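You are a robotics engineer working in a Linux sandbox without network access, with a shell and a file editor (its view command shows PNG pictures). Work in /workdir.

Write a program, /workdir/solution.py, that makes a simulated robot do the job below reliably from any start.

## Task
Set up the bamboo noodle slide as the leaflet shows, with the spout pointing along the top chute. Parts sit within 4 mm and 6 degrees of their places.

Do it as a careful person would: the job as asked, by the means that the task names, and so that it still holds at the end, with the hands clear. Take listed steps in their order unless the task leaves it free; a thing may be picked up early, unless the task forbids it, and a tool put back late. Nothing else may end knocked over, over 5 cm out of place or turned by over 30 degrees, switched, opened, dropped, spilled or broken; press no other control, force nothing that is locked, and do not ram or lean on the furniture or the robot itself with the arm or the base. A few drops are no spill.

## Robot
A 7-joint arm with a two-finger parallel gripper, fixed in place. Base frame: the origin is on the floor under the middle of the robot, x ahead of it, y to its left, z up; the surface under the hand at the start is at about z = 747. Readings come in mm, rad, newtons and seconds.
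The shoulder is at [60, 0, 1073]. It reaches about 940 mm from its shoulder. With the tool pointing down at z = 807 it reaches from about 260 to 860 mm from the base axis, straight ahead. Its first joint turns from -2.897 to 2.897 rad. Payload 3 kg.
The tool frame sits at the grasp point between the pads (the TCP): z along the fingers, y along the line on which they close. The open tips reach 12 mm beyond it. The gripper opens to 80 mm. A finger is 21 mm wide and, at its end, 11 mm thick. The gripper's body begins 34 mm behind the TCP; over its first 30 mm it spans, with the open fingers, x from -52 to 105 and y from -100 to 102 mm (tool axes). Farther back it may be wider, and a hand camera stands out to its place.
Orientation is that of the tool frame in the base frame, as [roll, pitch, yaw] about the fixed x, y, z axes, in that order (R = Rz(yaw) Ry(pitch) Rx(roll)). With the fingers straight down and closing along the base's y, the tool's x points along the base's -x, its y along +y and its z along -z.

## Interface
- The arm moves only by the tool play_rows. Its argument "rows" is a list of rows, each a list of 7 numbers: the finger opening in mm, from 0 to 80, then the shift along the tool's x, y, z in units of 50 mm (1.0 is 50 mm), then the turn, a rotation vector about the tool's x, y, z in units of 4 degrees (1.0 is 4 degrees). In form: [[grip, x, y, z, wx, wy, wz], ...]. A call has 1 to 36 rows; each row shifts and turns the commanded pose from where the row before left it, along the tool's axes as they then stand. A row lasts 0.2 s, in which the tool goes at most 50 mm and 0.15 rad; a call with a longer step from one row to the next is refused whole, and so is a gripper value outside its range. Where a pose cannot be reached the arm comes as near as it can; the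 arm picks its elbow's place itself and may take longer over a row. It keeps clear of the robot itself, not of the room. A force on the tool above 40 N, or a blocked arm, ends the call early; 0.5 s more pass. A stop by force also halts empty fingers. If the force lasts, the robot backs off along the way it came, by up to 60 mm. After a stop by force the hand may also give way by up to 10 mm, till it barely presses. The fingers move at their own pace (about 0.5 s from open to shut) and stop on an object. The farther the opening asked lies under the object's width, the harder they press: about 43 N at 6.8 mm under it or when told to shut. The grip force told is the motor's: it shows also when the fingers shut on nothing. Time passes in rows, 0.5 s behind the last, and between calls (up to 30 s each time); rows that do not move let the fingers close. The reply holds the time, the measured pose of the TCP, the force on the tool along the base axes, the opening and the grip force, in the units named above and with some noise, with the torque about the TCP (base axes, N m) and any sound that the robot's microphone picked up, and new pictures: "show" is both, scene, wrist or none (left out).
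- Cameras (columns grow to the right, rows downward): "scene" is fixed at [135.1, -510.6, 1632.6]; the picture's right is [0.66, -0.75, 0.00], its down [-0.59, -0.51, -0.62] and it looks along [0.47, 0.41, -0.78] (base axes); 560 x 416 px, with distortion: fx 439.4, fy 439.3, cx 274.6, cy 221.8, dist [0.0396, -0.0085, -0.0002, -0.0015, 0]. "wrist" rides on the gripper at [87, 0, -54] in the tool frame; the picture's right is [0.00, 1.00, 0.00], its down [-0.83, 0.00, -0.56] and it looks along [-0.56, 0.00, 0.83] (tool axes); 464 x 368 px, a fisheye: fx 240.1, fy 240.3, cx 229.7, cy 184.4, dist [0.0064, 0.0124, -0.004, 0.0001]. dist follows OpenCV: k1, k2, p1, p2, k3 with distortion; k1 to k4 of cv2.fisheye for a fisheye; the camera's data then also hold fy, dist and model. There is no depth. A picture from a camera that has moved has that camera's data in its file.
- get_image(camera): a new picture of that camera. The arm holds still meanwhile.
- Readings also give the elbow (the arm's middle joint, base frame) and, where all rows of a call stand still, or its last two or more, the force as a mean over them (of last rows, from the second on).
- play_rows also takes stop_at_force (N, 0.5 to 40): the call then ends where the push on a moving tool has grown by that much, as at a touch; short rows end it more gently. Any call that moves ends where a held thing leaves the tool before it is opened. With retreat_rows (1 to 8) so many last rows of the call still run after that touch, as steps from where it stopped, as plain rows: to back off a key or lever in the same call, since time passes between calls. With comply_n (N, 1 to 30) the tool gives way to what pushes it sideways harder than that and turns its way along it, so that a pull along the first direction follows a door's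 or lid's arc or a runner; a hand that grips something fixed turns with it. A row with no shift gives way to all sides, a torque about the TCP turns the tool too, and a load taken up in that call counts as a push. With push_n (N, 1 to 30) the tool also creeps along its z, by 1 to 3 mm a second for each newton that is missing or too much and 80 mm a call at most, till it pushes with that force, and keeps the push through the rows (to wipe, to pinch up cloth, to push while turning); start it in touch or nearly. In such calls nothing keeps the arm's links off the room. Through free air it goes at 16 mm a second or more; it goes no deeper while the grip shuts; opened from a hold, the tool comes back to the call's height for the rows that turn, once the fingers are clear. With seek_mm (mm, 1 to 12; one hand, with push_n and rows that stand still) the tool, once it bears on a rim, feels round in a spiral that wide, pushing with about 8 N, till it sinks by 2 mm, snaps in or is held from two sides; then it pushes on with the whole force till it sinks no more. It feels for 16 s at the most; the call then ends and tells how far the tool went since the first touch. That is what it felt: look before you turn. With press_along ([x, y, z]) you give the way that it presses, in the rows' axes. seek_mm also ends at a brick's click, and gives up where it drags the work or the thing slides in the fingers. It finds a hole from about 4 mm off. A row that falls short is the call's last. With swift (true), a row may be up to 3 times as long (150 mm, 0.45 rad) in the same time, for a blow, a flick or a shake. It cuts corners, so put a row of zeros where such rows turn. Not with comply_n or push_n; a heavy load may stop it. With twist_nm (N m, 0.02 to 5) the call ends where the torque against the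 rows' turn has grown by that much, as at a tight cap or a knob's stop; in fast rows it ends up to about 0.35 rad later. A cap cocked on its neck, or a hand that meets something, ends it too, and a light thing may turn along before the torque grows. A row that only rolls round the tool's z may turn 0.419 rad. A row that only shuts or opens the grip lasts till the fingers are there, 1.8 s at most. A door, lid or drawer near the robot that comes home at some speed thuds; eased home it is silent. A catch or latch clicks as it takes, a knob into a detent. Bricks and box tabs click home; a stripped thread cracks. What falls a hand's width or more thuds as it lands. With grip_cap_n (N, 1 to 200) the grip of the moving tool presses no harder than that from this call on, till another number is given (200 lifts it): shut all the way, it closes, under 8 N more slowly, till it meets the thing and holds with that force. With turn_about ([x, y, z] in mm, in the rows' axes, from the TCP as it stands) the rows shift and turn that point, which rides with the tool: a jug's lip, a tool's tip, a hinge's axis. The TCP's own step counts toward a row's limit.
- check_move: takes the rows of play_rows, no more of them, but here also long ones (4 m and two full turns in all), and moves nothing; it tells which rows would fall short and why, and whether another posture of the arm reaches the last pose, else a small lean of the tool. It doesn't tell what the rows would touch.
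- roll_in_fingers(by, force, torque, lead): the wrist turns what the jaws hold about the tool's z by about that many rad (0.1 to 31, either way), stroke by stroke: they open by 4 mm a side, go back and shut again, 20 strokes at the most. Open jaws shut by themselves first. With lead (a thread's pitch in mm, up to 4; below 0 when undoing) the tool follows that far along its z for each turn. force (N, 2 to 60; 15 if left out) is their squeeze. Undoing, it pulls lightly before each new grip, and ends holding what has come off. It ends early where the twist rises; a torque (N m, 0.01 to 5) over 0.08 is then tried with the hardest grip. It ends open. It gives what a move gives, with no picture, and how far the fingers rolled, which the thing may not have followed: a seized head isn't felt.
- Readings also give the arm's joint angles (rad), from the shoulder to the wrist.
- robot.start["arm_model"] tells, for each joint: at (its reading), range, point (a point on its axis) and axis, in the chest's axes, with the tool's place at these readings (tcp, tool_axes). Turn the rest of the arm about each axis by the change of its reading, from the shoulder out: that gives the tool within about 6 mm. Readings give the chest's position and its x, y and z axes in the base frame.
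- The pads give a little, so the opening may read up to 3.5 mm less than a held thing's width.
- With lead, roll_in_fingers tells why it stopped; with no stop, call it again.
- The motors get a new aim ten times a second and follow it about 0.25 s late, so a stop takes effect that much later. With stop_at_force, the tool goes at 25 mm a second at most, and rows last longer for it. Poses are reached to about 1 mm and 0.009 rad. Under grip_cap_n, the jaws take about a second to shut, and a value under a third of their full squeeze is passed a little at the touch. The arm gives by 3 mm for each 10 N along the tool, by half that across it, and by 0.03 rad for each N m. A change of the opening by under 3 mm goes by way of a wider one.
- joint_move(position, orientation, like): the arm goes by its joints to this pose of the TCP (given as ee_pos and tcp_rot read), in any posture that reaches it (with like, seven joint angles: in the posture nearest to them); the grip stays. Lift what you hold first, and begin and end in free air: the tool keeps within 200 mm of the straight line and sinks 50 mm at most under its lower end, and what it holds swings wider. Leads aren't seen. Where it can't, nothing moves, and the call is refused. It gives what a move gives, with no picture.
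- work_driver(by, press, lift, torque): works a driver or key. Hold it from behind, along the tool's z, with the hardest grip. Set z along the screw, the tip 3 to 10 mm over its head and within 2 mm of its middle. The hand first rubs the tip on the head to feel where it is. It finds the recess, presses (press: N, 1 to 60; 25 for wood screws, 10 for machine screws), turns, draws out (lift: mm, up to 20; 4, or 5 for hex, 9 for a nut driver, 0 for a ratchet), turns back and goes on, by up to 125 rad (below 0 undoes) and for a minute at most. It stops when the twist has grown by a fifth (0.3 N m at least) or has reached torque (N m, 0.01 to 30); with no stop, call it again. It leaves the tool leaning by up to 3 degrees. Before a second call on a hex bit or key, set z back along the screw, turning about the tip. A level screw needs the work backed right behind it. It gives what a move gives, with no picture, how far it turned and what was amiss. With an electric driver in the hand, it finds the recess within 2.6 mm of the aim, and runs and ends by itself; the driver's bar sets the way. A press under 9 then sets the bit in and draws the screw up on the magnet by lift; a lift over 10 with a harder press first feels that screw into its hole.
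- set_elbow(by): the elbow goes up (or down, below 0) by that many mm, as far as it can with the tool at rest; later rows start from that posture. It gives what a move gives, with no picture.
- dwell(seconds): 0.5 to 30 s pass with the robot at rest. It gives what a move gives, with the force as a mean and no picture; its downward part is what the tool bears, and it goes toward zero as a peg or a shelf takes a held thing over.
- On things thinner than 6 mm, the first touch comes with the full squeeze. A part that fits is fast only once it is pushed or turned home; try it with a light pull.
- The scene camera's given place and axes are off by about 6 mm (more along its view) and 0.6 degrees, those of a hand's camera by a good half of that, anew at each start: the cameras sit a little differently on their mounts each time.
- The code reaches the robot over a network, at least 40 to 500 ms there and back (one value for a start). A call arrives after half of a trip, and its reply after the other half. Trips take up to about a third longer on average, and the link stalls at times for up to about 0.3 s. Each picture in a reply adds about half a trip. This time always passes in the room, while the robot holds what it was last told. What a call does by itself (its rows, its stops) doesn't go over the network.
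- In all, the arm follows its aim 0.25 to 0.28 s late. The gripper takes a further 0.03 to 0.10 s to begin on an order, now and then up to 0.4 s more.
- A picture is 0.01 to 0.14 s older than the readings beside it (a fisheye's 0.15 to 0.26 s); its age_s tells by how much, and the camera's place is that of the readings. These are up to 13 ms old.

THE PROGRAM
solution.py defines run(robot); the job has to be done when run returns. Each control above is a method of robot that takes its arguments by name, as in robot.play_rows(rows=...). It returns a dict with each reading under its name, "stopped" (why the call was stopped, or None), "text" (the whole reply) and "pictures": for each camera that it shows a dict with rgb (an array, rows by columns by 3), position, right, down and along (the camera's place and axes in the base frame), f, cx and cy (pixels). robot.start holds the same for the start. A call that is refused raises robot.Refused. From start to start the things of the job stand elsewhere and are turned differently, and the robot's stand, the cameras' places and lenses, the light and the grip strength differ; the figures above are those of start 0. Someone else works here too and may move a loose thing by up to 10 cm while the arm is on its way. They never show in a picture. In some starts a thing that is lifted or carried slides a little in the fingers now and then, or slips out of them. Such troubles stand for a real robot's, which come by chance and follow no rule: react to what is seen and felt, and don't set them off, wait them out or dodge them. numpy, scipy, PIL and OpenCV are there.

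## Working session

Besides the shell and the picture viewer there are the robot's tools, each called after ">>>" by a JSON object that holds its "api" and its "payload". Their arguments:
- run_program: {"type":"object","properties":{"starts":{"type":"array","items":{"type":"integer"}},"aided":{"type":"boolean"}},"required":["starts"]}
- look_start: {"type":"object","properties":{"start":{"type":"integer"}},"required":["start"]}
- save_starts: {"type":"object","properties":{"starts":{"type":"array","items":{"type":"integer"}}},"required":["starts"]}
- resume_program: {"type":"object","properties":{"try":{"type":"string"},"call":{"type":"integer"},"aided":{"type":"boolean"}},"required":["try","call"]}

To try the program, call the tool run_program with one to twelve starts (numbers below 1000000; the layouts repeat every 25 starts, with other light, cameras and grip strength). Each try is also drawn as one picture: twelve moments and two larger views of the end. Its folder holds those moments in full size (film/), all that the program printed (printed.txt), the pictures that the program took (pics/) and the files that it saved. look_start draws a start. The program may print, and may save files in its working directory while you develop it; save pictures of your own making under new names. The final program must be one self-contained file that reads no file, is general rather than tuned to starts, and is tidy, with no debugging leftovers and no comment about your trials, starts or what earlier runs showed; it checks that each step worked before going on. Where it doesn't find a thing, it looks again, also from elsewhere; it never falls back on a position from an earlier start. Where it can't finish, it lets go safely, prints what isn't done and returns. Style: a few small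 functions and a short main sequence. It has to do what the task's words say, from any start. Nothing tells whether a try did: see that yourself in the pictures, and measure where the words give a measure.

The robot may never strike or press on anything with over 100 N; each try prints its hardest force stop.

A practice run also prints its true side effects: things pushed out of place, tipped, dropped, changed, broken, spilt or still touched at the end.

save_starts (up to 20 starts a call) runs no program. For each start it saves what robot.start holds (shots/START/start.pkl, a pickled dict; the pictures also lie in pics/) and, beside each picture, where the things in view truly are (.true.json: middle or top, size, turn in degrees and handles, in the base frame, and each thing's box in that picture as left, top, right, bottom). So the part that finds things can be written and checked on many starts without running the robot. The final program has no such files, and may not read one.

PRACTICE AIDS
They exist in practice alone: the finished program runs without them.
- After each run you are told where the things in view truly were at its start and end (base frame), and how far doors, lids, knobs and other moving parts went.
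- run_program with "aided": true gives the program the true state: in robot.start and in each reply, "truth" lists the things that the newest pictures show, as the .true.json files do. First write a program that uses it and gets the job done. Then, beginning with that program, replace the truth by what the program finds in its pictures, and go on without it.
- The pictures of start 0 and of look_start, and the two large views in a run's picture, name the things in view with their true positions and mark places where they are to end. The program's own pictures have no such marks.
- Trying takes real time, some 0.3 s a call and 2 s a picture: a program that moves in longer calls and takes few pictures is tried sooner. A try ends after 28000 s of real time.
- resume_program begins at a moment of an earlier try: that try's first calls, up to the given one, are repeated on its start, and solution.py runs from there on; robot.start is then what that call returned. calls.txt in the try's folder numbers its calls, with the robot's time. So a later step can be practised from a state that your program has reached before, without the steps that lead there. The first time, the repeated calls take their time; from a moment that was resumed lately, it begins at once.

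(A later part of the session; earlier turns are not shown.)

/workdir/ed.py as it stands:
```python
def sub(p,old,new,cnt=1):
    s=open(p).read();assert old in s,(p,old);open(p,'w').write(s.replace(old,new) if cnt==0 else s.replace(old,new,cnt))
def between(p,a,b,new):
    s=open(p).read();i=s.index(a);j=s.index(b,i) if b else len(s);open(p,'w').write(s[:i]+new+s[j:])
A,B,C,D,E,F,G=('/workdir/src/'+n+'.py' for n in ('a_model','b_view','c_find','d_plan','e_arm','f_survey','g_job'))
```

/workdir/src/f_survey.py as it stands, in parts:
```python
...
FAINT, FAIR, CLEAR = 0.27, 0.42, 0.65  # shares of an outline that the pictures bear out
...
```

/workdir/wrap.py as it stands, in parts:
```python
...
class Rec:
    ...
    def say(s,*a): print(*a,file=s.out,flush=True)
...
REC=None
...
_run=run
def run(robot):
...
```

```bash
cd /workdir; cat src/e_arm.py src/f_survey.py
```

```text
# ---------------------------------------------------------------- the arm

SHUT = 0.8  # the opening of fingers that hold nothing


class Mishap(Exception):
    """A move didn't go as planned."""


class Defeat(Exception):
    """The job can't be finished."""


class Arm:
    def __init__(self, robot):
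        self.robot, self.reading, self.camera = robot, robot.start, Camera()
        self.aim, self.opening, self.load = self.T, 80.0, None

    @property
    def T(self):
        return tool_pose(self.reading)

    @property
    def width(self):
        return self.reading["gripper_width"]

    def play(self, poses, still=0, show=None, **options):
        """Goes through the poses, and tells why it was stopped if it was."""
        path = [self.aim, *poses]
        steps = [untwist(inv(a) @ b) for a, b in zip(path, poses)] + [np.zeros(6)] * still
        rows = [[float(v) for v in (self.opening, *s[:3] / 50, *s[3:] / (4 * DEG))] for s in steps]
        while rows:
            batch, rows = rows[:36], rows[36:]
            self.reading = self.robot.play_rows(rows=batch, **options, **({"show": show} if show and not rows else {}))
            if self.reading["stopped"] or "push_n" in options or "comply_n" in options:
                self.aim = self.T
                return self.reading["stopped"]
        self.aim = self.steadied(path[-1])
        return None

    def steadied(self, aim):
        """The commanded pose isn't told: it is reckoned from the rows and drawn towards the readings."""
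        off = untwist(inv(aim) @ self.T)
        shares = [max(0.3, 1 - lag / (norm(part) + 1e-9)) for part, lag in ((off[:3], 1.0), (off[3:], 0.007))]
        return aim @ twist(off * np.repeat(shares, 3))

    def line(self, goal, step):
        shift, turn = goal[:3, 3] - self.aim[:3, 3], untwist(inv(self.aim) @ goal)[3:]
        n = int(max(norm(shift), norm(turn) * 300) / step) + 1
        return [shifted(self.aim @ twist(np.r_[0, 0, 0, turn * i / n]), shift * i / n) for i in range(1, n + 1)]

    def follow(self, poses, **options):
        """A move through free air."""
        why = self.play(poses, **options)
        if why:
            raise Mishap(why)

    def move(self, goal, step=30.0, **options):
        self.follow(self.line(goal, step), **options)

    def look(self, goal=None, step=30.0, **options):
        """Moves straight to the goal, if there is one, and takes a picture at rest."""
        self.follow([] if goal is None else self.line(goal, step), still=2, show="wrist", **options)
        return View(self.reading, "wrist", self.camera)

    def cross(self, goal, things, extent=None):
        """Goes up and across to above the goal, if there is a free way."""
        solids = HAND + fingers(max(self.width, self.opening)) + (self.load.solids() if self.load else [])
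        way = route(self.aim, goal, solids, cloud(things), extent)
        if way:
            self.follow(way)
        return bool(way)

    def jaws(self, opening):
        self.opening = opening
        self.play([], still=1)


# ---------------------------------------------------------------- looking round

CAMERA_AT, CLEAR_SIGHT = np.array([87.0, 0, -54]), np.array([-0.41, 0, 0.91])
ABOVE_ALL = TABLE_Z + 300
FAINT, FAIR, CLEAR = 0.27, 0.42, 0.65  # shares of an outline that the pictures bear out
# Spots in the board's frame and how the hand is turned for each: a first round, and a second from elsewhere.
ROUNDS = [[(-380, -20, 0), (-450, 120, 50), (-230, 250, -50), (-100, 220, 0), (80, 240, 40), (100, 220, 0),
           (400, 130, -50), (400, -30, 30)],
          [(520, 50, 100), (250, 250, -60), (0, 0, 90), (-100, 350, 10), (-400, 330, -30), (-540, 0, -60), (-300, 0, 110)]]
LEANS_IN_SLOT = [pose(yaw=yaw * DEG, pitch=lean * DEG)
                 for lean, step in ((0, 360), (8, 60), (16, 20)) for yaw in range(0, 360, step)]
OVER_BOARD = [(60, 0, 100), (-60, 0, -80)]
KIT = [TALLEST, TALL, TALL, SHORT, SHORT, TUB, SIEVE, SPOUT_CUP, CUP, CUP,
       LONG_CHUTE, LONG_CHUTE, SHORT_CHUTE, SHORTEST, SHORTEST]


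def sits(part, target):
    """Whether a part is in its place; a round one may be turned any way."""
    off = inv(target) @ part.T
    turn = norm(untwist(off)[3:]) if part.shape in TURN_MATTERS else angle_between(off[:3, 2], UP)
    return norm(apply(off, part.shape.middle) - part.shape.middle) < 4.5 and turn < 4 * DEG


class Bench:
    """What is known to stand on the table."""

    def __init__(self, board):
        self.board, self.fixtures, self.parts, self.lost = board, [board], [], []
        self.extent, self.slots = None, []

    def things(self, *without):
        return [t for t in self.fixtures + self.parts if t not in without]

    def placed(self):
        """For each of the leaflet's steps, the part that sits in its place, or None."""
        known = [t for t in self.parts if t not in self.lost]
        return [next((t for t in known if t.shape is shape and sits(t, self.board.T @ spot)), None)
                for shape, spot in STEPS]

    def missing(self):
        have = Counter(t.shape for t in self.parts)
        return [shape for i, shape in enumerate(KIT) if KIT[:i].count(shape) >= have[shape]]

    def lose(self, part):
        if part not in self.lost:
            self.lost.append(part)

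    def follow_board(self, views):
        """The board is loose: moves it, with all that sits in it, to where the pictures show it."""
        seen = fit(self.board, views, self.things(self.board), STANDING, (5, 3, 2, 1))
        if seen.count > 40 and seen.support < FAINT:
            elsewhere = find_board(views[0], self.board.T[:2, 3], (130, 130))
            seen = elsewhere if elsewhere.count > 150 and elsewhere.support > FAIR else seen
        if seen.count < 60 or seen.support < FAINT:
            return self.board.T
        change = on_table(seen.thing.T) @ inv(self.board.T)
        for thing in [self.board, *filter(None, self.placed())]:
            thing.T = change @ thing.T
        return seen.thing.T


def viewpoint(spot, turn, lowest, slant, things):
    """A tool pose from which the camera has a clear sight of a spot, steeply or with a slant (degrees)."""
    for height, lean in product(np.arange(lowest, 1250, 30), (-15, 0, 15, 30, -30)):
        T = hand_pose((0, 0, 0), np.arctan2(spot[1], spot[0]) + turn * DEG, (slant + lean) * DEG)
        eye, ray = apply(T, CAMERA_AT), apply(T, CLEAR_SIGHT)
        T[:3, 3] = spot - eye + ray * (height + eye[2] - spot[2]) / ray[2]
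        if ease(T) > 20 and hand_room([T], 80, cloud(things))[0] > 22:
            return T
    return None


def look_at(arm, spots, things, lowest=ABOVE_ALL, slant=0):
    """Pictures of the spots, each given with the hand's turn, as far as the arm gets there."""
    arm.opening = 80.0
    stands = [viewpoint(spot, turn, lowest, slant, things) for spot, turn in spots]
    return [arm.look(T) for T in stands if T is not None and arm.cross(T, things)]


def spots_of(board, spots):
    return [(apply(board.T, (x, y, 0)), turn) for x, y, turn in spots]


def whole_chart(board, views):
    return Chart(views, board.T @ pose((0, 100, 0)), 680, 380)


def locate_board(arm):
    """The board from the scene camera, then from the hand's."""
    scene = View(arm.robot.start, "scene", Camera())
    for turn in (0, 70, -70):
        rough = find_board(scene, (420, 200), (450, 550))
        spot = rough.thing.T[:3, 3] if rough.support > 0.4 else apply(pose(yaw=turn * DEG / 2), (550, 0, TABLE_Z))
        view = look_at(arm, [(spot, turn)], [Thing(BOARD, pose(spot))])[0]
        near = find_board(view, spot[:2], (300, 300))
        if near.support > 0.4:
            learn_tint(near.thing, [view])
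            return near.thing, [view]
        scene = View({**arm.reading, **arm.robot.get_image(camera="scene")}, "scene", Camera())
    raise Defeat("the board wasn't found")


def holder_of(posts):
    """The holder lies under the row of longer posts."""
    feet = np.array([p.T[:2, 3] for p in posts])
    a, b = max(product(feet, feet), key=lambda ends: norm(ends[0] - ends[1]))
    return Thing(HOLDER, pose((*(a + b) / 2, TABLE_Z), np.arctan2(*(b - a)[::-1])))


def extent_of(bench, views):
    """The outline of the table, or, if its edges aren't clear, of what stands on it."""
    guesses = [Thing(TABLE, bench.board.T @ pose(yaw=turn * DEG) @ pose((0, 190, 0))) for turn in range(-6, 7, 3)]
    table = best_of(fit(guess, views, reaches=(40, 20, 10, 5)) for guess in guesses)
    points = table.thing.points() if table.support > FAIR else cloud(bench.things())
    return cv2.convexHull(points[:, :2].astype(np.float32))


def survey(arm):
    """Finds the board, the leaflet and every part, and learns the camera's errors on the way."""
    board, views = locate_board(arm)
    bench = Bench(board)
    for spots in ROUNDS:
        views += look_at(arm, spots_of(board, spots), [board])
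        calibrate(board, views)
        learn_tint(board, views)
        chart = whole_chart(board, views)
        bench.fixtures, bench.parts = [board], []
        for shape in [LEAFLET] + KIT:
            found = search(chart, shape, bench.things(), [pose(UP * HOLDER_FLOOR * (shape in POSTS[1:]))])
            if found.support > FAINT:
                (bench.fixtures if shape is LEAFLET else bench.parts).append(found.thing)
        if not bench.missing() and len(bench.fixtures) > 1:
            break
    else:
        raise Defeat("not found: " + (", ".join(shape.name for shape in bench.missing()) or "leaflet"))
    close = look_at(arm, spots_of(board, OVER_BOARD), bench.things(), 890)
    calibrate(board, views + close, bench.things(board), reaches=(4, 2, 1.5, 1, 1))
    for part in bench.parts:
        part.T = fit(part, best_views(part, views, bench.things(part)), bench.things(part), reaches=(3, 2, 1)).thing.T
    holder = holder_of([t for t in bench.parts if t.shape in POSTS[1:]])
    bench.fixtures.append(holder)
    bench.extent, bench.slots = extent_of(bench, views), [holder.T @ slot for slot in HOLDER_SLOTS]
    return bench


def refit(part, views, bench):
    others, play = bench.things(part), UPRIGHT if angle_between(part.T[:3, 2], UP) < DEG else LEANING
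    return fit(part, best_views(part, views, others), others, play, (6, 4, 2, 1))


def review(bench, views):
    """Notes as lost the parts that the pictures should show and don't."""
    bench.follow_board(best_views(bench.board, views, []))
    socketed = [part for part, (_, spot) in zip(bench.placed(), STEPS) if spot[2, 3] == SOCKET_FLOOR]
    for part in bench.parts:
        near = [view for view in views if norm(view.T[:3, 3] - part.middle()) < 420]
        if near and part not in bench.lost + socketed:
            seen = refit(part, near, bench)
            if seen.count > 100 and (seen.support < FAINT or norm(seen.thing.middle() - part.middle()) > 5):
                bench.lose(part)


def rests(shape, levels, tilts, rolls=(0,)):
    """Poses in which a part is rolled and tilted by those angles (degrees), its lowest point at one of the levels."""
    ways = [pose(pitch=tilt * DEG, roll=roll * DEG) @ pose(-shape.middle) for tilt, roll in product(tilts, rolls)]
    return [shifted(T, UP * (z - apply(T, shape.points)[:, 2].min())) for T in ways for z in levels]


def usual_rests(shape):
    return rests(shape, [0, BOARD_THICK], [0, 90] if can_roll(shape) else [0], [0, -90, 90] if shape in CHUTES else [0])


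def odd_rests(shape):
    """A fallen part may lean on something or lie on top of it."""
    if shape in CHUTES:
        return rests(shape, [4, 28, 54], [-24, -11, 0, 11, 24], [-125, -90, -60, -30, 0, 30, 60, 90, 125, 180])
    return rests(shape, [2, 16, 32, 50], [0, 20, 45, 68, 80, 90, 100, 112, 180] if can_roll(shape) else [0, 14, 28, 42])


def in_sockets(bench, part, views):
    """Fits of a part in the empty places that would take it. In the holder's wide slots a post may lean."""
    shape, others = part.shape, bench.things(*bench.lost)
    spots = [(bench.board.T @ spot, [np.eye(4)], UPRIGHT) for kind, spot in STEPS
             if kind is shape or kind in POSTS and shape in POSTS]
    if shape in POSTS:
        spots += [(slot, LEANS_IN_SLOT, ANYHOW) for slot in bench.slots]
    for T, leans, play in spots:
        if all(norm(t.T[:3, 3] - T[:3, 3]) > 10 or t.shape is HOLDER for t in others):
            near = best_views(Thing(shape, T), views, others)
            rough = best_of(fit(Thing(shape, T @ lean), near, others, play, (8, 4)) for lean in leans)
            yield fit(rough.thing, near, others, play, (8, 6, 5, 4, 3, 2, 1))


def find_near(arm, bench, part, spot):
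    """Looks round a spot from three sides for a lost part, and tells whether it is there."""
    spot, others = np.r_[spot[:2], TABLE_Z], bench.things(*bench.lost)
    views = look_at(arm, [(spot, turn) for turn in (0, 75, -75)], others, TABLE_Z + max(240, part.shape.height + 70), 15)
    if not views:
        return False
    review(bench, views)
    chart, others = Chart(views, pose(spot), 220, 220), bench.things(*bench.lost)
    seated = [seen for seen in in_sockets(bench, part, views) if seen.count > 60]
    seen = best_of([search(chart, part.shape, others, usual_rests(part.shape), ANYHOW), *seated])
    if seen.support < CLEAR:
        seen = best_of([seen, search(chart, part.shape, others, odd_rests(part.shape), ANYHOW)])
    if seen.support < FAIR:
        return False
    T = seen.thing.T
    part.T = pose(T[:3, 3], heading(T)) if angle_between(T[:3, 2], UP) < 4 * DEG else T
    bench.lost.remove(part)
    return True


def find_again(arm, bench, part):
    """Looks for a lost part where it was last, then all over the table, then from elsewhere."""
    if find_near(arm, bench, part, part.middle()):
        return
    views = []
    for spots in ROUNDS:
        views += look_at(arm, spots_of(bench.board, spots), bench.things(*bench.lost))
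        review(bench, views)
        guess = search(whole_chart(bench.board, views), part.shape, bench.things(*bench.lost), usual_rests(part.shape), ANYHOW)
        if guess.thing and find_near(arm, bench, part, guess.thing.middle()):
            return
    raise Defeat(f"the {part.shape.name} wasn't found")
```

```bash
cd /workdir; cat src/g_job.py; cat wrap.py; cat x4.py; cat x3.py
```

```text
# ---------------------------------------------------------------- moving a part

HOVER = 55.0
# Where to try after a miss, as seen from the camera: farther, nearer, and to the sides.
NUDGES = [(0, 0), (0, 0), (2.5, 0), (-2.5, 0), (0, 2.5), (0, -2.5), (5, 0), (-5, 0), (9, 0), (-9, 0)]
# How poor a fit has to be for a held part to be sought elsewhere, and where: along, down (mm) and swung (degrees).
SLIDES = [(0.8, list(product((-12, -6, 0, 6, 12), (0, 6), [0]))),
          (0.55, list(product((-8, 0, 8), range(-6, 37, 6), range(-24, 25, 6))))]


def sight(part, view, bench):
    """Brings a part's place up to date from a close picture."""
    seen = refit(part, [view], bench)
    if seen.support < CLEAR:
        seen = best_of([seen, settle(part, [view], bench.things(part), UPRIGHT)])
    if seen.support < FAINT:
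        bench.lose(part)
        raise Mishap(f"the {part.shape.name} isn't where it was")
    part.T = seen.thing.T


def backed(T, by):
    """A tool pose drawn upward, the way that the open fingers slide past what stands between them."""
    return shifted(T, unit(UP - T[2, 1] * T[:3, 1]) * by)


def close_in(arm, bench, move, grip):
    """Brings the open fingers round a part, looking again on the way down."""
    part, arm.opening = move.part, move.hold.opening
    if not arm.cross(backed(move.pick, HOVER), bench.things()):
        raise Mishap(f"no free way to the {part.shape.name}")
    for height in (HOVER, HOVER / 2, 0):
        goal = backed(part.T @ grip, height)
        sight(part, arm.look(goal) if height else arm.look(goal, 4, stop_at_force=8), bench)
        off = untwist(inv(move.pick) @ part.T @ grip)
        if norm(off[:3]) > 12 or norm(off[3:]) > 12 * DEG:
            raise Mishap(f"the {part.shape.name} doesn't stand as planned")
    if norm((part.T @ grip - arm.T)[:3, 3]) > 2.5:
        arm.move(part.T @ grip, 3, stop_at_force=8)


def pick(arm, bench, move):
    """Grips a part and lifts it."""
    part, grip = move.part, inv(move.part.T) @ move.pick
    close_in(arm, bench, move, grip)
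    askew = untwist(inv(arm.T) @ part.T @ grip) * [1, 0, 1, 0, 1, 0]
    arm.jaws(0)
    if abs(arm.width - move.hold.width + 1.5) > 3 or arm.width < SHUT:
        arm.jaws(move.hold.opening)
        bench.lose(part)
        raise Mishap(f"the {part.shape.name} isn't between the fingers")
    arm.load = Thing(part.shape, twist(askew) @ inv(grip))
    arm.move(shifted(arm.T, UP * 30), 8)


def measure(arm, bench, part, view):
    """Finds how the part sits in the fingers, where it may have slid along, slid down or swung."""
    def fitted(T):
        return fit(Thing(part.shape, T), [view], bench.things(part), IN_HAND, (5, 3, 2, 1), view.tool)

    seen = fitted(view.tool @ arm.load.T)
    for doubtful, slides in SLIDES:
        if seen.support < doubtful:
            slid = [fitted(shifted(view.tool @ pose((along, 0, 0), pitch=swing * DEG) @ arm.load.T, -UP * drop))
                    for along, drop, swing in slides]
            best = fitted(best_of(slid).thing.T)
            seen = best if best.support > 1.15 * seen.support else seen
    if seen.support < FAINT:
        raise Mishap(f"the {part.shape.name} can't be seen in the fingers")
    part.T, arm.load.T = seen.thing.T, inv(view.tool) @ seen.thing.T


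def bring_over(arm, bench, part, hold, target, above):
    """Carries the held part to above its target, with the hand turned where it has room."""
    others = bench.things(part)
    for _ in range(3):
        hold = hold._replace(T=inv(arm.load.T))
        _, gap, stand = best_stand(target, part.shape, hold, cloud(others), lift_height(target, others))
        if gap < 1 or not arm.cross(shifted(stand, UP * (above + 20)), others, bench.extent):
            raise Mishap(f"no room to set the {part.shape.name} down")
        measure(arm, bench, part, arm.look())
        slide = untwist(arm.load.T @ hold.T)
        if norm(slide[:3]) < 6 and norm(slide[3:]) < 4 * DEG:
            return stand @ inv(hold.T)
    raise Mishap(f"the {part.shape.name} keeps sliding")


def align(arm, bench, part, spot, above):
    """Lowers the held part to just over a spot in the board's frame, seeing both in one picture.

    Gives the tool's pose that seats the part.
    """
    target = bench.board.T @ spot
    for extra in (12, 6, 2, 0, 0):
        view = arm.look(shifted(target @ inv(arm.load.T), UP * (above + extra)), 20)
        measure(arm, bench, part, view)
        expected, target = target, bench.follow_board([view]) @ spot
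        if norm((target - expected)[:3, 3]) > 15:
            raise Mishap("the board has moved")
        error = untwist(inv(part.T) @ shifted(target, UP * (above + extra)))
        if extra < 10 and norm(error[:2]) < 1 and norm(error[3:]) < 0.012:
            break
    return target @ inv(arm.load.T)


def insert(arm, seated, slack):
    """Feeds the held part down by touch, giving way to the socket's chamfer. Tells whether it got there."""
    for _ in range(3):
        arm.play(arm.line(shifted(arm.aim, UP * (seated[2, 3] - 4 - arm.aim[2, 3])), 2), stop_at_force=5, comply_n=1.5)
        if arm.width < SHUT:
            raise Mishap("the part slipped out")
        height = arm.T[2, 3]
        if height - seated[2, 3] < slack:
            return True
        arm.play([], still=12, push_n=7, comply_n=1.5, press_along=(-arm.T[2, :3]).tolist())
        if height - arm.T[2, 3] < 1.5:
            break
    return False


def seen_seated(arm, bench, part, *spots):
    """A chute can reach its depth with one foot still on top of a peg."""
    view = arm.look()
    measure(arm, bench, part, view)
    board = bench.follow_board([view])
    return any(sits(part, board @ spot) for spot in spots)


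def put(arm, bench, part, hold, target):
    """Sets the held part into its place, lets go and looks at it."""
    socket = target[2, 3] > TABLE_Z + 2 and target[2, 2] > 0.9
    stacked = target[2, 3] > TABLE_Z + 50
    above = 18 if stacked else 24
    spot = inv(bench.board.T) @ bring_over(arm, bench, part, hold, target, above)
    for nudge in NUDGES:
        aim = shifted(spot, pose(yaw=heading(inv(bench.board.T) @ arm.T @ DOWNWARD))[:3, :2] @ nudge)
        if insert(arm, align(arm, bench, part, aim, above), 4 if socket else 8):
            if not stacked or seen_seated(arm, bench, part, spot, aim):
                break
        arm.play(arm.line(shifted(arm.T, UP * 20), 4), comply_n=2)
    else:
        raise Mishap(f"the {part.shape.name} doesn't go in")
    arm.load, part.T = None, bench.board.T @ spot
    arm.jaws(hold.opening)
    if distance(placed(fingers(hold.opening), backed(arm.T, 15)), part.points()).min() < -2:
        arm.move(arm.T @ pose(-UP * 30), 8)
    view = arm.look(backed(arm.T, HOVER), 12)
    bench.follow_board([view])
    sight(part, view, bench)
    if sits(part, bench.board.T @ spot):
        part.T = bench.board.T @ spot


def let_go(arm):
    """Lowers whatever the fingers still hold until it rests, opens them and lifts the hand."""
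    if arm.load and arm.width > SHUT:
        arm.play(arm.line(shifted(arm.T, UP * (TABLE_Z + 15 - arm.T[2, 3])), 3), stop_at_force=4)
        arm.jaws(min(80.0, arm.width + 14))
    arm.load = None
    arm.play(arm.line(backed(arm.T, 40), 10))


def take_back(arm, bench, move, origin):
    """Returns a held part to where it was picked up: by sight if that works, else by touch."""
    part = move.part
    with suppress(Mishap):
        if arm.width > SHUT:
            put(arm, bench, part, move.hold, origin)
    with suppress(Mishap):
        if arm.load and arm.width > SHUT:
            arm.cross(shifted(move.pick, UP * HOVER), bench.things(part), bench.extent)
    if arm.load:
        part.T = arm.T @ arm.load.T
        bench.lose(part)


def carry(arm, bench, move):
    """Takes a part to its target. If that fails, it goes back where it was or is noted as lost."""
    part, origin = move.part, move.part.T
    part.moves += 1
    try:
        pick(arm, bench, move)
        origin = part.T
        put(arm, bench, part, move.hold, move.target)
    except Mishap:
        if arm.load:
            take_back(arm, bench, move, origin)
        let_go(arm)
        part.failed_holds += (move.hold.T,)
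        raise


# ---------------------------------------------------------------- choosing the next move

PATIENCE = 18  # moves and mishaps in a row that finish no step
TIGHT, ROOMY = 1, 7  # gaps round the hand that will just do, and that are enough


def laid_flat(part):
    """The pose in which a fallen part lies level, with the same side up."""
    if part.shape in CHUTES:
        T = pose(roll=np.copysign(90 * DEG, part.T[2, 1])) @ pose(-part.shape.middle)
    else:
        T = pose(pitch=-90 * DEG) @ pose(-part.shape.middle, -np.arctan2(part.T[2, 1], part.T[2, 0]))
    return shifted(T, -UP * apply(T, part.shape.points)[:, 2].min())


def free_spots(bench, part, others, lying=False):
    """Poses in which a part can wait, on the open table or else in the holder; the roomiest first."""
    shape, rest = part.shape, laid_flat(part) if lying else np.eye(4)
    turns = range(0, 360, 30) if lying else range(0, 360, 45) if shape in TURN_MATTERS else [0]
    few, nearest, spots = apply(rest, shape.points[::len(shape.points) // 16]), KDTree(cloud(others)[:, :2]), []
    for x, y, turn in product(range(-560, 561, 40), range(-120, 401, 40), turns):
        at = apply(bench.board.T, (x, y, 0))
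        T = pose(at, np.arctan2(at[1], at[0]) + turn * DEG)
        own = apply(T, few)[:, :2]
        gap = min(nearest.query(own, distance_upper_bound=130)[0].min(), margin(bench.extent, own) + 5, 130)
        if gap > 30:
            spots.append((gap - 0.25 * abs(norm(at[:2]) - 600), turn, T @ rest))
    chosen = {turn: [] for turn in turns}
    for _, turn, T in sorted(spots, key=lambda spot: -spot[0]):
        if all(norm(T[:3, 3] - at) > 70 for at in chosen[turn]) and len(chosen[turn]) < 16:
            chosen[turn].append(T[:3, 3])
            yield T
    if shape in POSTS and not lying:
        yield from (T for T in bench.slots if all(norm(t.T[:3, 3] - T[:3, 3]) > 20 or t.shape is HOLDER for t in others))


def gap_of(chain):
    return min(move.gap for move in chain)


def first_roomy(chains):
    """The first chain of plans with enough room, or else the roomiest that will do, or None."""
    tight = []
    for chain in chains:
        if gap_of(chain) >= ROOMY:
            return chain
        tight += [chain] * int(gap_of(chain) >= TIGHT)
    return max(tight, key=lambda chain: gap_of(chain) - len(chain), default=None)


def ways(bench, part, target, others):
    """Chains of plans that take a part to a target or, if there is none or the part lies, stand it on the table."""
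    to, fallen = planner(part, others, rough=True), has_fallen(part)
    if target is not None:
        yield [planner(part, others)(target)]
    if to(part.T).gap < TIGHT:
        return
    if target is None or fallen:
        yield from ([to(spot)] for spot in free_spots(bench, part, others))
    if target is not None or fallen:
        for spot in free_spots(bench, part, others, fallen):
            onward = planner(Thing(part.shape, spot), others)(on_table(spot) if fallen else target)
            if onward.gap >= TIGHT:
                yield [to(spot), onward]


def in_the_way(thing, chain):
    points = cloud([thing])
    return any(hand_room([move.pick, move.place], move.hold.opening, points).min() < min(move.gap, ROOMY) - 0.01
               or distance(placed(move.part.shape.solids, move.target), points).min() < 30
               or covered(move.part.T, move.part.shape, [thing]) for move in chain)


def blockers(bench, part, target):
    """The few things that keep a part from its target, and the chain of plans that works without them."""
    built, others, found = list(filter(None, bench.placed())), list(bench.fixtures), []
    chain = first_roomy(ways(bench, part, target, others))
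    loose = sorted((t for t in bench.parts if t not in built), key=lambda t: (-t.moves, t.shape.height))
    for thing in built + loose:
        if chain and thing is not part:
            other = first_roomy(ways(bench, part, target, others + [thing])) if in_the_way(thing, chain) else chain
            if other and (thing in built or gap_of(other) > min(gap_of(chain), ROOMY) - 2):
                chain, others = other, others + [thing]
            else:
                found.append(thing)
    return (built[-1:] if set(found) & set(built) else found[::-1]), chain


def ways_to_make_room(bench, part, target, depth=2):
    """Plans that move aside what blocks a part, or what blocks that in turn. Steps are undone from the last."""
    found, chain = blockers(bench, part, target)
    for thing in found:
        others = bench.things(thing)
        to = planner(thing, others, rough=True)
        yield from ([to(spot)] for spot in free_spots(bench, thing, others)
                    if not in_the_way(Thing(thing.shape, spot), chain))
    for thing in found * (depth > 1):
        yield from ways_to_make_room(bench, thing, None, depth - 1)


def strays(part):
    """Whether a loose part has tipped or come to rest on top of something."""
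    return part.T[2, 2] < 0.99 or part.T[2, 3] > TABLE_Z + HOLDER_FLOOR + 2.5


def next_move(bench):
    """The plan for the first step that isn't done, or for what has to be moved before it."""
    built = bench.placed()
    shape, spot = STEPS[built.index(None)]
    loose, target = [t for t in bench.parts if t not in built], bench.board.T @ spot
    part = max((t for t in loose if t.shape is shape or strays(t)),
               key=lambda t: (strays(t), t.shape is shape and min(planner(t, bench.things(t))(target).gap, 20)))
    target = target if part.shape is shape else None
    chain = first_roomy(one_after_another(ways(bench, part, target, bench.things(part)),
                                          ways_to_make_room(bench, part, target)))
    if not chain:
        raise Defeat(f"no way to move the {part.shape.name}")
    return chain[0]


def build(arm, bench):
    """Does the first step that isn't done, again and again, until all are and a last look agrees."""
    in_doubt, most_done, rounds_left = False, 0, PATIENCE
    while rounds_left:
        try:
            if in_doubt:
                in_doubt = False
                review(bench, look_at(arm, spots_of(bench.board, ROUNDS[0]), bench.things()))
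            while bench.lost:
                find_again(arm, bench, max(bench.lost, key=lambda t: t.shape.size))
            if None in bench.placed():
                carry(arm, bench, next_move(bench))
            else:
                review(bench, look_at(arm, spots_of(bench.board, OVER_BOARD), bench.things()))
                if not bench.lost:
                    return
        except Mishap as mishap:
            print(f"Trying again: {mishap}")
            in_doubt = not bench.lost
        done = len(STEPS) - bench.placed().count(None)
        most_done, rounds_left = max(most_done, done), PATIENCE if done > most_done else rounds_left - 1
    raise Defeat("no headway")


def run(robot):
    arm, bench = Arm(robot), None
    try:
        bench = survey(arm)
        build(arm, bench)
        print("The slide is set up.")
    except (Defeat, Mishap, robot.Refused) as reason:
        placed = bench.placed() if bench else [None] * len(STEPS)
        undone = [shape.name for (shape, _), part in zip(STEPS, placed) if part is None]
        print(f"Stopped: {reason}. Not set up: {', '.join(undone) or 'nothing, but the last look failed'}.")
        with suppress(robot.Refused):
            let_go(arm)
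# ---- dev wrapper
import pickle,time,traceback,functools
np.set_printoptions(precision=1,suppress=True,linewidth=200)
NAMES={'socket board':BOARD,'shortest bamboo post':SHORTEST,'short bamboo post':SHORT,'tall bamboo post':TALL,'tallest bamboo post':TALLEST,'long bamboo chute':LONG_CHUTE,'short bamboo chute':SHORT_CHUTE,'bamboo dipping cup':CUP,'bamboo spout cup':SPOUT_CUP,'small cedar tub':TUB,'woven noodle sieve':SIEVE}
class Rec:
    def __init__(s,robot):
        s.r=robot;s.start=robot.start;s.log=[('start',{},s.slim(robot.start))];s.Refused=robot.Refused;s.out=open('trace.txt','w');s.npic=0;s.last=robot.start;s.t0=time.process_time()
    def slim(s,r):
        r=dict(r);r['pictures']={k:{a:b for a,b in p.items() if a!='rgb'} for k,p in r.get('pictures',{}).items()};return r
    def say(s,*a): print(*a,file=s.out,flush=True)
    def __getattr__(s,name):
        def f(**kw):
            r=getattr(s.r,name)(**kw);s.log.append((name,kw,s.slim(r)))
            if r.get('pictures'): s.npic+=1
            if 'ee_pos' in r:
                s.last=r
                o={k:v for k,v in kw.items() if k not in('rows','show','press_along')}
                s.say(f"  #{len(s.log)-1} n{len(kw.get('rows',[]))}",o or '',np.array(r['ee_pos']),'F',np.array(r['wrist_force']),'w',r['gripper_width'],f"pic{s.npic}" if r.get('pictures') else '',r['stopped'] or '',[l for l in r['text'].split('\n') if l.split(':')[0] not in ('t','ee_pos','tcp_rot','wrist_force','moment','gripper_width','finger_force','joint angles','elbow',"joints allow a turn about the tool's z of",'chest position','chest axes','mean force','stopped') and not l.startswith(('stopped','picture'))] or '')
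            return r
        return f
REC=None
def truth_err(part):
    c=[t for t in REC.last.get('truth',[]) if NAMES.get(t['name']) is part.shape]
    if not c: return ''
    m=apply(part.T,(part.shape.points.min(0)+part.shape.points.max(0))/2)
    t=min(c,key=lambda t:norm(m-t['centre']))
    return f"est-true {m-t['centre']} tilt {np.degrees(np.arccos(min(1,part.T[2,2]))):.1f}/{t['tilt']}"+(f" yaw {np.degrees(wrap(heading(part.T)-t['yaw']*DEG)):.1f}" if part.shape in (*CHUTES,SPOUT_CUP,BOARD) else '')
def spy(name,before=None,after=None):
    f=globals()[name]
    @functools.wraps(f)
    def g(*a,**k):
        if before: before(*a,**k)
        r=f(*a,**k)
        if after: after(r,*a,**k)
        return r
    globals()[name]=g
LASTFIT=[]
spy('fit',after=lambda r,*a,**k:(LASTFIT.append(r),LASTFIT.__delitem__(slice(0,-4))))
exec(open('/workdir/spies.py').read()) if False else None
SPIES
_run=run
def run(robot):
    global REC
    REC=Rec(robot)
    try: _run(REC)
    except Exception:
        REC.say(traceback.format_exc());print(traceback.format_exc().strip().split(chr(10))[-1])
    finally:
        print('cpu',round(time.process_time()-REC.t0));pickle.dump(REC.log,open('log.pkl','wb'))
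# dev: lay chutes on their sides and photograph them
def spill(arm,bench,part,side,height,turn=0):
    others=bench.things(part);to=planner(part,others)
    for spot in free_spots(bench,part,others):
        if abs(wrap(heading(spot)-np.arctan2(spot[1,3],spot[0,3])-turn*DEG))>0.1: continue
        move=to(spot)
        if move.gap>7 and ease(shifted(spot@pose(UP*50,roll=side*62*DEG)@pose(-UP*50)@move.hold.T,UP*height))>5: break
    else: raise Defeat('no spill')
    pick(arm,bench,move);arm.cross(shifted(move.place,UP*height),others);arm.move(shifted(move.place,UP*height))
    arm.move(shifted(spot@pose(UP*50,roll=side*62*DEG)@pose(-UP*50)@move.hold.T,UP*height));arm.jaws(80);arm.load=None
    arm.move(shifted(move.place,UP*(height+90)));part.T=spot;bench.lose(part);REC.say('SPILL',part.shape.name,spot[:3,3])
def _exp(robot):
    arm=Arm(robot);bench=survey(arm)
    for shape,side,turn in ((LONG_CHUTE,1,0),(SHORT_CHUTE,-1,0)):
        part=max((t for t in bench.parts if t.shape is shape),key=lambda t:planner(t,bench.things(t))(t.T).gap)
        spill(arm,bench,part,side,75,turn);dump_state(arm,bench)
        others=bench.things(part);spot=part.T[:3,3]
        look_at(arm,[(spot,t) for t in (0,75,-75)],others,TABLE_Z+240,15)
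        look_at(arm,[(spot,t) for t in (0,80,-80)],others,TABLE_Z+120,10)
_run=_exp
# dev: drop things on purpose early in transit
import random
_cross=Arm.cross;DROPS=[0];RNG=random.Random(int(time.time()*1000)+id(DROPS))
def _cross2(s,goal,things,extent=None):
    if s.load and norm((goal-s.T)[:2,3])>60 and DROPS[0]<5 and RNG.random()<DROP_P.get(s.load.shape.name.split()[-1],0):
        DROPS[0]+=1
        solids = HAND + fingers(max(s.width, s.opening)) + s.load.solids()
        way = route(s.aim, goal, solids, cloud(things),extent);k=RNG.randint(1,min(14,len(way)))
        s.play(way[:k]);REC.say('DROP',s.load.shape.name,k,'of',len(way),'foot height',round((s.T@s.load.T)[2,3]-747))
        s.jaws(s.width+8);s.play([],still=2);s.jaws(0);raise Mishap('dropped on purpose')
    return _cross(s,goal,things,extent)
Arm.cross=_cross2
DROP_P=dict(tub=.2,sieve=.25,cup=.3,post=.25,chute=.35)
```

```bash
cd /workdir; cat mc0.py; echo ----; cat t18.py; echo ----; cat t58.py; echo ----; cat dev.py; echo ---; cat spies.py; cat build.py; ls runs/032_start100 runs/032_start100/pics | head -30
```

```text
# dry sequences per layout -> seq/<layout>.pkl : list of (parts, index, route points)
from t18 import *
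os.makedirs('seq',exist_ok=True)
for s in map(int,sys.argv[1:]):
    t0=time.time();bench=bench_of(s);seq=[];out=[]
    while None in bench.placed() and len(seq)<30:
        move=next_move(bench);part=move.part
        r=route(shifted(move.pick,UP*30),shifted(move.place,UP*40),HAND+fingers(move.hold.width)+placed_(part.shape.solids,inv(move.hold.T)),cloud(bench.things(part)))
        seq.append(([t.T.copy() for t in bench.parts],bench.parts.index(part),np.array([(T@inv(move.hold.T))[:3,3] for T in r])))
        if not np.allclose(move.target,bench.board.T@STEPS[bench.placed().index(None)][1]): out.append(f"{part.shape.name}->{apply(inv(bench.board.T),move.target[:3,3])[:2].round().astype(int).tolist()}")
        part.T=move.target;part.moves+=1
    pickle.dump(seq,open(f'seq/{s}.pkl','wb'));print(s,round(time.time()-t0),len(seq),out,flush=True)
----
from dev import *
def bench_of(s):
    b,P,leaf=layout(s);bench=Bench(b);bench.parts=list(P)
    bench.fixtures+=[leaf,holder_of([t for t in P if t.shape in POSTS[1:]])]
    bench.slots=[bench.fixtures[-1].T@T for T in HOLDER_SLOTS];y=min((-90,-45),key=lambda a:abs(a*DEG-heading(b.T)))*DEG
    bench.extent=cv2.convexHull(Thing(TABLE,pose(b.T[:3,3],y)@pose((0,195,0))).points()[:, :2].astype(np.float32));return bench
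def dry(bench,steps=30,every=False):
    out=[];n=0
    try:
        for n in range(steps):
            placed=bench.placed()
            if None not in placed: break
            shape,spot=STEPS[placed.index(None)]
            move=next_move(bench);part,T=move.part,move.target
            r=route(shifted(move.pick,UP*30),shifted(move.place,UP*40),HAND+fingers(move.hold.width)+placed_(part.shape.solids,inv(move.hold.T)),cloud(bench.things(part)))
            final=np.allclose(T,bench.board.T@spot)
            c=np.degrees(polar(move.pick)[4:6]).round()
            if every or not final or move.gap<11 or r is None or abs(c[0])>30: out.append(('' if final else 'lay ' if T[2,2]<.7 else 'park ')+f"{part.shape.name.replace(' post','')}:{move.gap:.0f}/{c[0]:.0f}"+(f"/r{c[1]:.0f}" if c[1] else '')+(' NOROUTE' if r is None else ''))
            part.T=T;part.moves+=1
        else: out.append('...')
    except Defeat as e: out.append('DEFEAT '+str(e))
    return out
placed_=placed
if __name__=='__main__':
  for s in map(int,sys.argv[1:]):
    t0=time.time();out=dry(bench_of(s));print(s,round(time.time()-t0),'s',' | '.join(out),flush=True)
----
# replay the survey on logged pictures and compare with the saved state
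from dev import *
import dev
class R:
    def __init__(s,L): s.start=L[0][2]
for d in sys.argv[1:]:
    run=os.path.basename(d);L=load(run);k0=min(int(f.split('state')[-1][:-4]) for f in glob.glob(f'runs/{run}/state*.pkl'))
    ref,_=state(f'{run}/state{k0}');pics=iter([r for _,_,r in L[1:k0+1] if 'wrist' in r['pictures']])
    arm=Arm(R(L));dev.look_at=lambda arm,spots,*a,**k:[View(next(pics),'wrist',arm.camera) for s in spots]
    t=time.time()
    try: b=survey(arm)
    except Exception as e: print(run,'FAIL',repr(e));continue
    err=[min(norm(p.T[:3,3]-q.T[:3,3]) for q in ref.parts if q.shape is p.shape) for p in b.parts]
    print(run,round(max(err),2),round(time.time()-t),flush=True)
----
import pickle,glob,sys,time,os
for f in sorted(glob.glob('/workdir/src/*.py')):
    exec(compile(open(f).read(),f,'exec'))
np.set_printoptions(precision=2,suppress=True,linewidth=170)
NAMES={'socket board':BOARD,'shortest bamboo post':SHORTEST,'short bamboo post':SHORT,'tall bamboo post':TALL,'tallest bamboo post':TALLEST,'long bamboo chute':LONG_CHUTE,'short bamboo chute':SHORT_CHUTE,'bamboo dipping cup':CUP,'bamboo spout cup':SPOUT_CUP,'small cedar tub':TUB,'woven noodle sieve':SIEVE}
def true_things(tr):
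    return [Thing(NAMES[t['name']],pose((*t['centre'][:2],t['foot_top_z'][0]),t['yaw']*DEG)) for t in tr if t['name'] in NAMES]
def overlay(view,things,others=(),sc=3,crop=True,reach=2,size=None):
    im=cv2.resize(view.lens['rgb'][:,:,::-1],None,fx=sc,fy=sc,interpolation=cv2.INTER_CUBIC);U=[]
    for t in things:
        rows=visible_rows(t,view,[s for o in others if o is not t for s in o.solids()])
        if not len(rows): continue
        off,cl,fo=find_edges(view,rows,reach);uv=(view.project(rows[:,:3])+.5)*sc-.5;U.append(uv)
        for u,o,c in zip(uv,off,cl):
            cv2.circle(im,tuple(np.round(u*4).astype(int)),4,(0,0,255) if c<.25 else (255,0,0) if abs(o)<1.2 else (255,0,255),-1,cv2.LINE_AA,2)
    if crop and U:
        U=np.vstack(U);lo=np.maximum(U.min(0)-25,0).astype(int);hi=(U.max(0)+25).astype(int);im=im[lo[1]:hi[1],lo[0]:hi[0]]
    im=im[::-1,::-1] if view.fisheye else im
    if size:
        k=min(size[0]/im.shape[1],size[1]/im.shape[0]);im=cv2.resize(im,None,fx=k,fy=k,interpolation=cv2.INTER_AREA)
        o=np.zeros((size[1],size[0],3),'u1');o[:im.shape[0],:im.shape[1]]=im[:size[1],:size[0]];im=o
    return np.ascontiguousarray(im)
def sheet(ims,nc,name='v/a.png'):
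    ims=list(ims)
    while len(ims)%nc: ims.append(ims[0]*0)
    cv2.imwrite('/workdir/'+name,np.vstack([np.hstack(ims[i:i+nc]) for i in range(0,len(ims),nc)]))
LEAF={0:(347,235,-2),1:(307,307,14),2:(324,287,-10),3:(247,293,1),4:(308,272,3),5:(269,294,-1),6:(341,303,5),7:(317,234,5),9:(284,245,-5),14:(320,266,1),17:(383,250,1),24:(334,268,2)}
def fixed_truth(tr):
    TT=true_things(tr)
    for t in TT:
        if t.shape is SPOUT_CUP: t.T=t.T@pose((-19,0,0))
    return TT
def layout(s):
    import tl
    TT=fixed_truth(tl.things(s%25));b=[t for t in TT if t.shape is BOARD][0]
    x,y,a=LEAF.get(s%25,(320,265,0))
    return b,[t for t in TT if t is not b],Thing(LEAFLET,b.T@pose((x,y,0),a*DEG))
def load(run):
    d=glob.glob(f'/workdir/runs/{run}*')[0];L=pickle.load(open(d+'/log.pkl','rb'))
    if not glob.glob(d+'/pics/*.png'):
        L=pickle.load(open(f'/workdir/keep/{os.path.basename(d)}.pkl','rb'))
        for _,_,r in L:
            for p in r['pictures'].values():
                if 'png' in p: p['rgb']=cv2.imdecode(p['png'],1)
        return L
    for cam in ('wrist','scene'):
        files=iter(sorted(glob.glob(f'{d}/pics/*_{cam}.png')))
        for _,_,r in L:
            if cam in r['pictures']: r['pictures'][cam]['rgb']=cv2.imread(next(files))[:,:,::-1].copy()
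    return L
def state(path):
    d=pickle.load(open(glob.glob('/workdir/runs/'+path+'.pkl')[0],'rb'));S={s.name:s for s in (*KIT,BOARD,HOLDER,LEAFLET)}
    fx=[Thing(S[n],T) for n,T in d['fix']];b=Bench(fx[0]);b.fixtures=fx;b.parts=[Thing(S[n],T) for n,T in d['parts']];b.extent=d['extent'];b.slots=[fx[-1].T@T for T in HOLDER_SLOTS]
    cam=Camera();cam.mount,cam.tint=d['mount'],d['tint'];return b,cam
---
def rel(bench,T): return apply(inv(bench.board.T),T[:3,3]).round().astype(int)
spy('carry',before=lambda arm,bench,move:REC.say(f"CARRY #{len(REC.log)-1} {move.part.shape.name} {rel(bench,move.part.T)}{' lying' if lies(move.part) else ''} to {rel(bench,move.target)} gap {move.gap:.0f} pick {np.degrees(polar(move.pick)[3:5]).round()} place {np.degrees(polar(move.place)[3:5]).round()} cost {move.hold.cost:.1f}"))
spy('sight',after=lambda r,part,*a:REC.say(f"    sight {LASTFIT[-1].support:.2f}/{LASTFIT[-1].count}",truth_err(part)))
OLD=[0]
spy('measure',before=lambda arm,*a:OLD.__setitem__(0,arm.load.T.copy()),after=lambda r,arm,bench,part,view:REC.say(f"    measure {LASTFIT[-1].support:.2f}/{LASTFIT[-1].count} d",untwist(arm.load.T@inv(OLD[0]))*[1,1,1,57,57,57],truth_err(part)))
_fb=Bench.follow_board
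def _fb2(s,views):
    T=s.board.T.copy();r=_fb(s,views);REC.say(f"    board {LASTFIT[-1].support:.2f}/{LASTFIT[-1].count}",untwist(inv(T)@r)*[1,1,1,57,57,57],truth_err(s.board));return r
Bench.follow_board=_fb2
spy('insert',after=lambda r,arm,seated,*a:REC.say("    insert",r,arm.T[:3,3]-seated[:3,3]))
spy('survey',after=lambda b,arm:(REC.say('SURVEY mount',untwist(arm.camera.mount)*[1,1,1,57,57,57],arm.camera.tint,truth_err(b.board)),[REC.say('   ',t.shape.name,apply(inv(b.board.T),t.T[:3,3]),round(wrap(heading(t.T)-heading(b.board.T))/DEG)) for t in b.things()]))
def _tr(bench,part): return [(rel(bench,pose(t['centre'])).tolist(),t['tilt']) for t in REC.last.get('truth',[]) if NAMES.get(t['name']) is part.shape]
spy('find_near',before=lambda arm,bench,part,spot:dump_state(arm,bench),after=lambda r,arm,bench,part,spot:REC.say(f'FIND #{len(REC.log)-1}',part.shape.name,'lost '+str(_tr(bench,part)) if part in bench.lost else 'found',rel(bench,part.T),truth_err(part)))
_mi=Mishap.__init__
Mishap.__init__=lambda s,*a:(REC.say('MISHAP',*a,f'(last fit {LASTFIT[-1].support:.2f}/{LASTFIT[-1].count})'),_mi(s,*a))[1]

def dump_state(arm,bench,*a):
    pickle.dump(dict(mount=arm.camera.mount,tint=arm.camera.tint,extent=bench.extent,fix=[(t.shape.name,t.T) for t in bench.fixtures],parts=[(t.shape.name,t.T) for t in bench.parts]),open(f'state{len(REC.log)-1}.pkl','wb'))
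spy('next_move',before=lambda bench,*a:dump_state(ARM[0],bench))
ARM=[0];_ai=Arm.__init__
Arm.__init__=lambda s,r:(ARM.__setitem__(0,s),_ai(s,r))[1]
def resume_from(path):
    def survey(arm):
        d=pickle.load(open(path,'rb'));S={s.name:s for s in (*KIT,BOARD,HOLDER,LEAFLET)};arm.camera.mount,arm.camera.tint=d['mount'],d['tint']
        fx=[Thing(S[n],T) for n,T in d['fix']];b=Bench(fx[0]);b.fixtures=fx;b.parts=[Thing(S[n],T) for n,T in d['parts']];b.extent=d['extent'];b.slots=[fx[-1].T@T for T in HOLDER_SLOTS];arm.opening=arm.width;return b
    globals()['survey']=survey
import sys,glob
parts=[open(f).read() for f in sorted(glob.glob('/workdir/src/*.py'))]
for f in sys.argv[1:]:
    parts.append('\n\n'+open('/workdir/'+f).read().replace("exec(open('/workdir/spies.py').read()) if False else None\nSPIES\n",open('/workdir/spies.py').read()))
open('/workdir/solution.py','w').write(''.join(parts))
compile(''.join(parts),'solution.py','exec')
runs/032_start100:
calls.txt
film
film.png
log.pkl
pics
printed.txt
solution.py
trace.txt

runs/032_start100/pics:
000_scene.json
000_scene.png
000_wrist.json
000_wrist.png
002_wrist.json
002_wrist.png
005_wrist.json
005_wrist.png
008_wrist.json
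008_wrist.png
011_wrist.json
011_wrist.png
013_wrist.json
013_wrist.png
016_wrist.json
016_wrist.png
019_wrist.json
019_wrist.png
021_wrist.json
```

```bash
cd /workdir; python --version; cat runs/032_start100/printed.txt | head; tail -30 runs/032_start100/trace.txt | cut -c1-200; (OMP_NUM_THREADS=1 python t18.py $(seq 0 2 24) > o1.txt 2>&1 &  OMP_NUM_THREADS=1 python t18.py $(seq 1 2 24) > o2.txt 2>&1; wait); cat o1.txt o2.txt | cut -c1-260
```

```text
Python 3.13.15
<run_path>.Defeat: no spill
cpu 36
    board [-0.  0.  0.] 0
    leaflet [346.3 233.1   0.1] -2
    holder [ -0.1 167.9   0. ] 0
    tallest post [-55.8 167.7   4. ] 0
    tall post [ 55.9 168.5   4. ] 0
    tall post [-167.9  166.8    4. ] 0
    short post [167.6 169.    4. ] 0
    short post [ -0.1 168.2   4. ] 0
    tub [293.6 -69.7   0. ] 0
    sieve [278.   87.3   0. ] 0
    spout cup [411.6 -94.9   0.1] 7
    dipping cup [382.5 177.5   0.1] 0
    dipping cup [420.4  29.3   0.1] 0
    long chute [-413.8   69.    -0.1] -91
    long chute [-264.4  -11.8   -0. ] 92
    short chute [-343.    17.2   -0. ] -90
    shortest post [232.9 185.6   0. ] 0
    shortest post [ -3.5 269.7   0. ] 0
Traceback (most recent call last):
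  File "solution.py", line 1645, in run
    try: _run(REC)
         ~~~~^^^^^
  File "solution.py", line 1667, in _exp
    spill(arm,bench,part,side,75,turn);dump_state(arm,bench)
    ~~~~~^^^^^^^^^^^^^^^^^^^^^^^^^^^^^
  File "solution.py", line 1659, in spill
    else: raise Defeat('no spill')
          ^^^^^^^^^^^^^^^^^^^^^^^^
<run_path>.Defeat: no spill

0 15 s shortest:8/-0 | park tallest:30/-0
2 23 s park tall:27/-0 | park tallest:30/-0 | long chute:10/24
4 16 s park tallest:30/-0 | short chute:9/24
6 23 s park tallest:30/-0
8 13 s park tallest:30/-0 | shortest:10/-12
10 22 s park tall:25/12 | park tallest:30/-0 | park tall:21/-0 | shortest:11/-33 | long chute:11/-12
12 12 s park tallest:30/-0 | shortest:11/33
14 30 s park tallest:30/-0 | park tall:23/-0
16 20 s shortest:8/-12 | park tallest:30/-0
18 22 s park tall:25/12 | park tallest:30/-0
20 12 s park tallest:30/12 | park long chute:30/-0/r-14
22 16 s park spout cup:30/-0 | park tallest:30/-0
24 18 s park tallest:30/12 | park tall:30/-0 | park short chute:20/-0
1 26 s park tallest:30/-0 | park tall:30/-0 | short chute:7/-0
3 16 s park tallest:30/-0 | park short chute:11/-11/r-25
5 12 s park tallest:30/-0
7 29 s park tallest:30/-0 | shortest:7/-33
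9 26 s shortest:13/-33 | park tallest:30/12 | park tall:30/12 | park short:23/12 | park short chute:13/24
11 16 s shortest:14/-33 | shortest:11/12 | park tallest:30/-0
13 33 s park tall:27/-0 | park shortest:6/-12 | park tallest:30/-0 | shortest:18/-33
15 15 s park tall:19/-24 | shortest:19/-33 | park tallest:30/12
17 20 s shortest:8/-40 | park tall:24/12 | park short:13/24
19 16 s park tall:25/12 | shortest:9/-40 | park tallest:30/-0
21 26 s park tallest:30/-0 | shortest:8/-12 | park shortest:8/-12
23 18 s park tallest:30/-0 | park long chute:19/-0/r-14
```

```bash
cd /workdir; python - <<'E'
from ed import *
sub('wrap.py',"""    REC=Rec(robot)
    try: _run(REC)
""","""    REC=Rec(robot);LINES=set()
    try:
        import sys;M=sys.monitoring;me=run.__code__.co_filename
        def hit(code,line):
            if code.co_filename==me: LINES.add(line)
            return M.DISABLE
        M.use_tool_id(4,'cov');M.register_callback(4,M.events.LINE,hit);M.set_events(4,M.events.LINE)
    except Exception as e: REC.say('no coverage',e)
    try: _run(REC)
""")
sub('wrap.py',"pickle.dump(REC.log,open('log.pkl','wb'))","pickle.dump(REC.log,open('log.pkl','wb'));pickle.dump(LINES,open('lines.pkl','wb'))")
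E
grep -n "0\.4" src/f_survey.py; cat t59.py; python build.py wrap.py; cp -r src src_033
```

```text
5:CAMERA_AT, CLEAR_SIGHT = np.array([87.0, 0, -54]), np.array([-0.41, 0, 0.91])
7:FAINT, FAIR, CLEAR = 0.27, 0.42, 0.65  # shares of an outline that the pictures bear out
95:        spot = rough.thing.T[:3, 3] if rough.support > 0.4 else apply(pose(yaw=turn * DEG / 2), (550, 0, TABLE_Z))
98:        if near.support > 0.4:
from dev import *
for d in sys.argv[1:]:
    run=os.path.basename(d);L=load(run);v=View(next(r for _,_,r in L[1:] if 'wrist' in r['pictures']),'wrist',Camera())
    s=find_board(View(L[0][2],'scene',Camera()),(420,200),(450,550))
    chart=Chart([v],pose((*s.thing.T[:2,3],747)),300,300)
    fits=sorted([fit(g,[v],(),ROUGH,(12,8,5,3,2)) for g in chart.guesses(BOARD,np.eye(4),3,5)],key=lambda f:-f.support)
    old=max(fit(g,[v],reaches=(12,8,5,3)).support for g in chart.guesses(BOARD,np.eye(4),3,5))
    f=fits[0];other=[x.support for x in fits if norm(x.thing.T[:3,3]-f.thing.T[:3,3])>15 or abs(wrap(heading(x.thing.T)-heading(f.thing.T)))>.2]
    print(run,f'scene {s.support:.2f} old {old:.2f} new {f.support:.2f} next {max(other,default=0):.2f} dz {f.thing.T[2,3]-747:.1f} vs scene',(f.thing.T-s.thing.T)[:2,3].round(),round(wrap(heading(f.thing.T)-heading(s.thing.T))/DEG),flush=True)
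```

```bash
cd /workdir; python - <<'E'
from ed import *
sub(F,"if rough.support > 0.4 else","if rough.support > FAIR else")
sub(F,"if near.support > 0.4:","if near.support > CLEAR:")
E
python build.py wrap.py; rm -r src_033; cp -r src src_033
```

```text
(no output)
```

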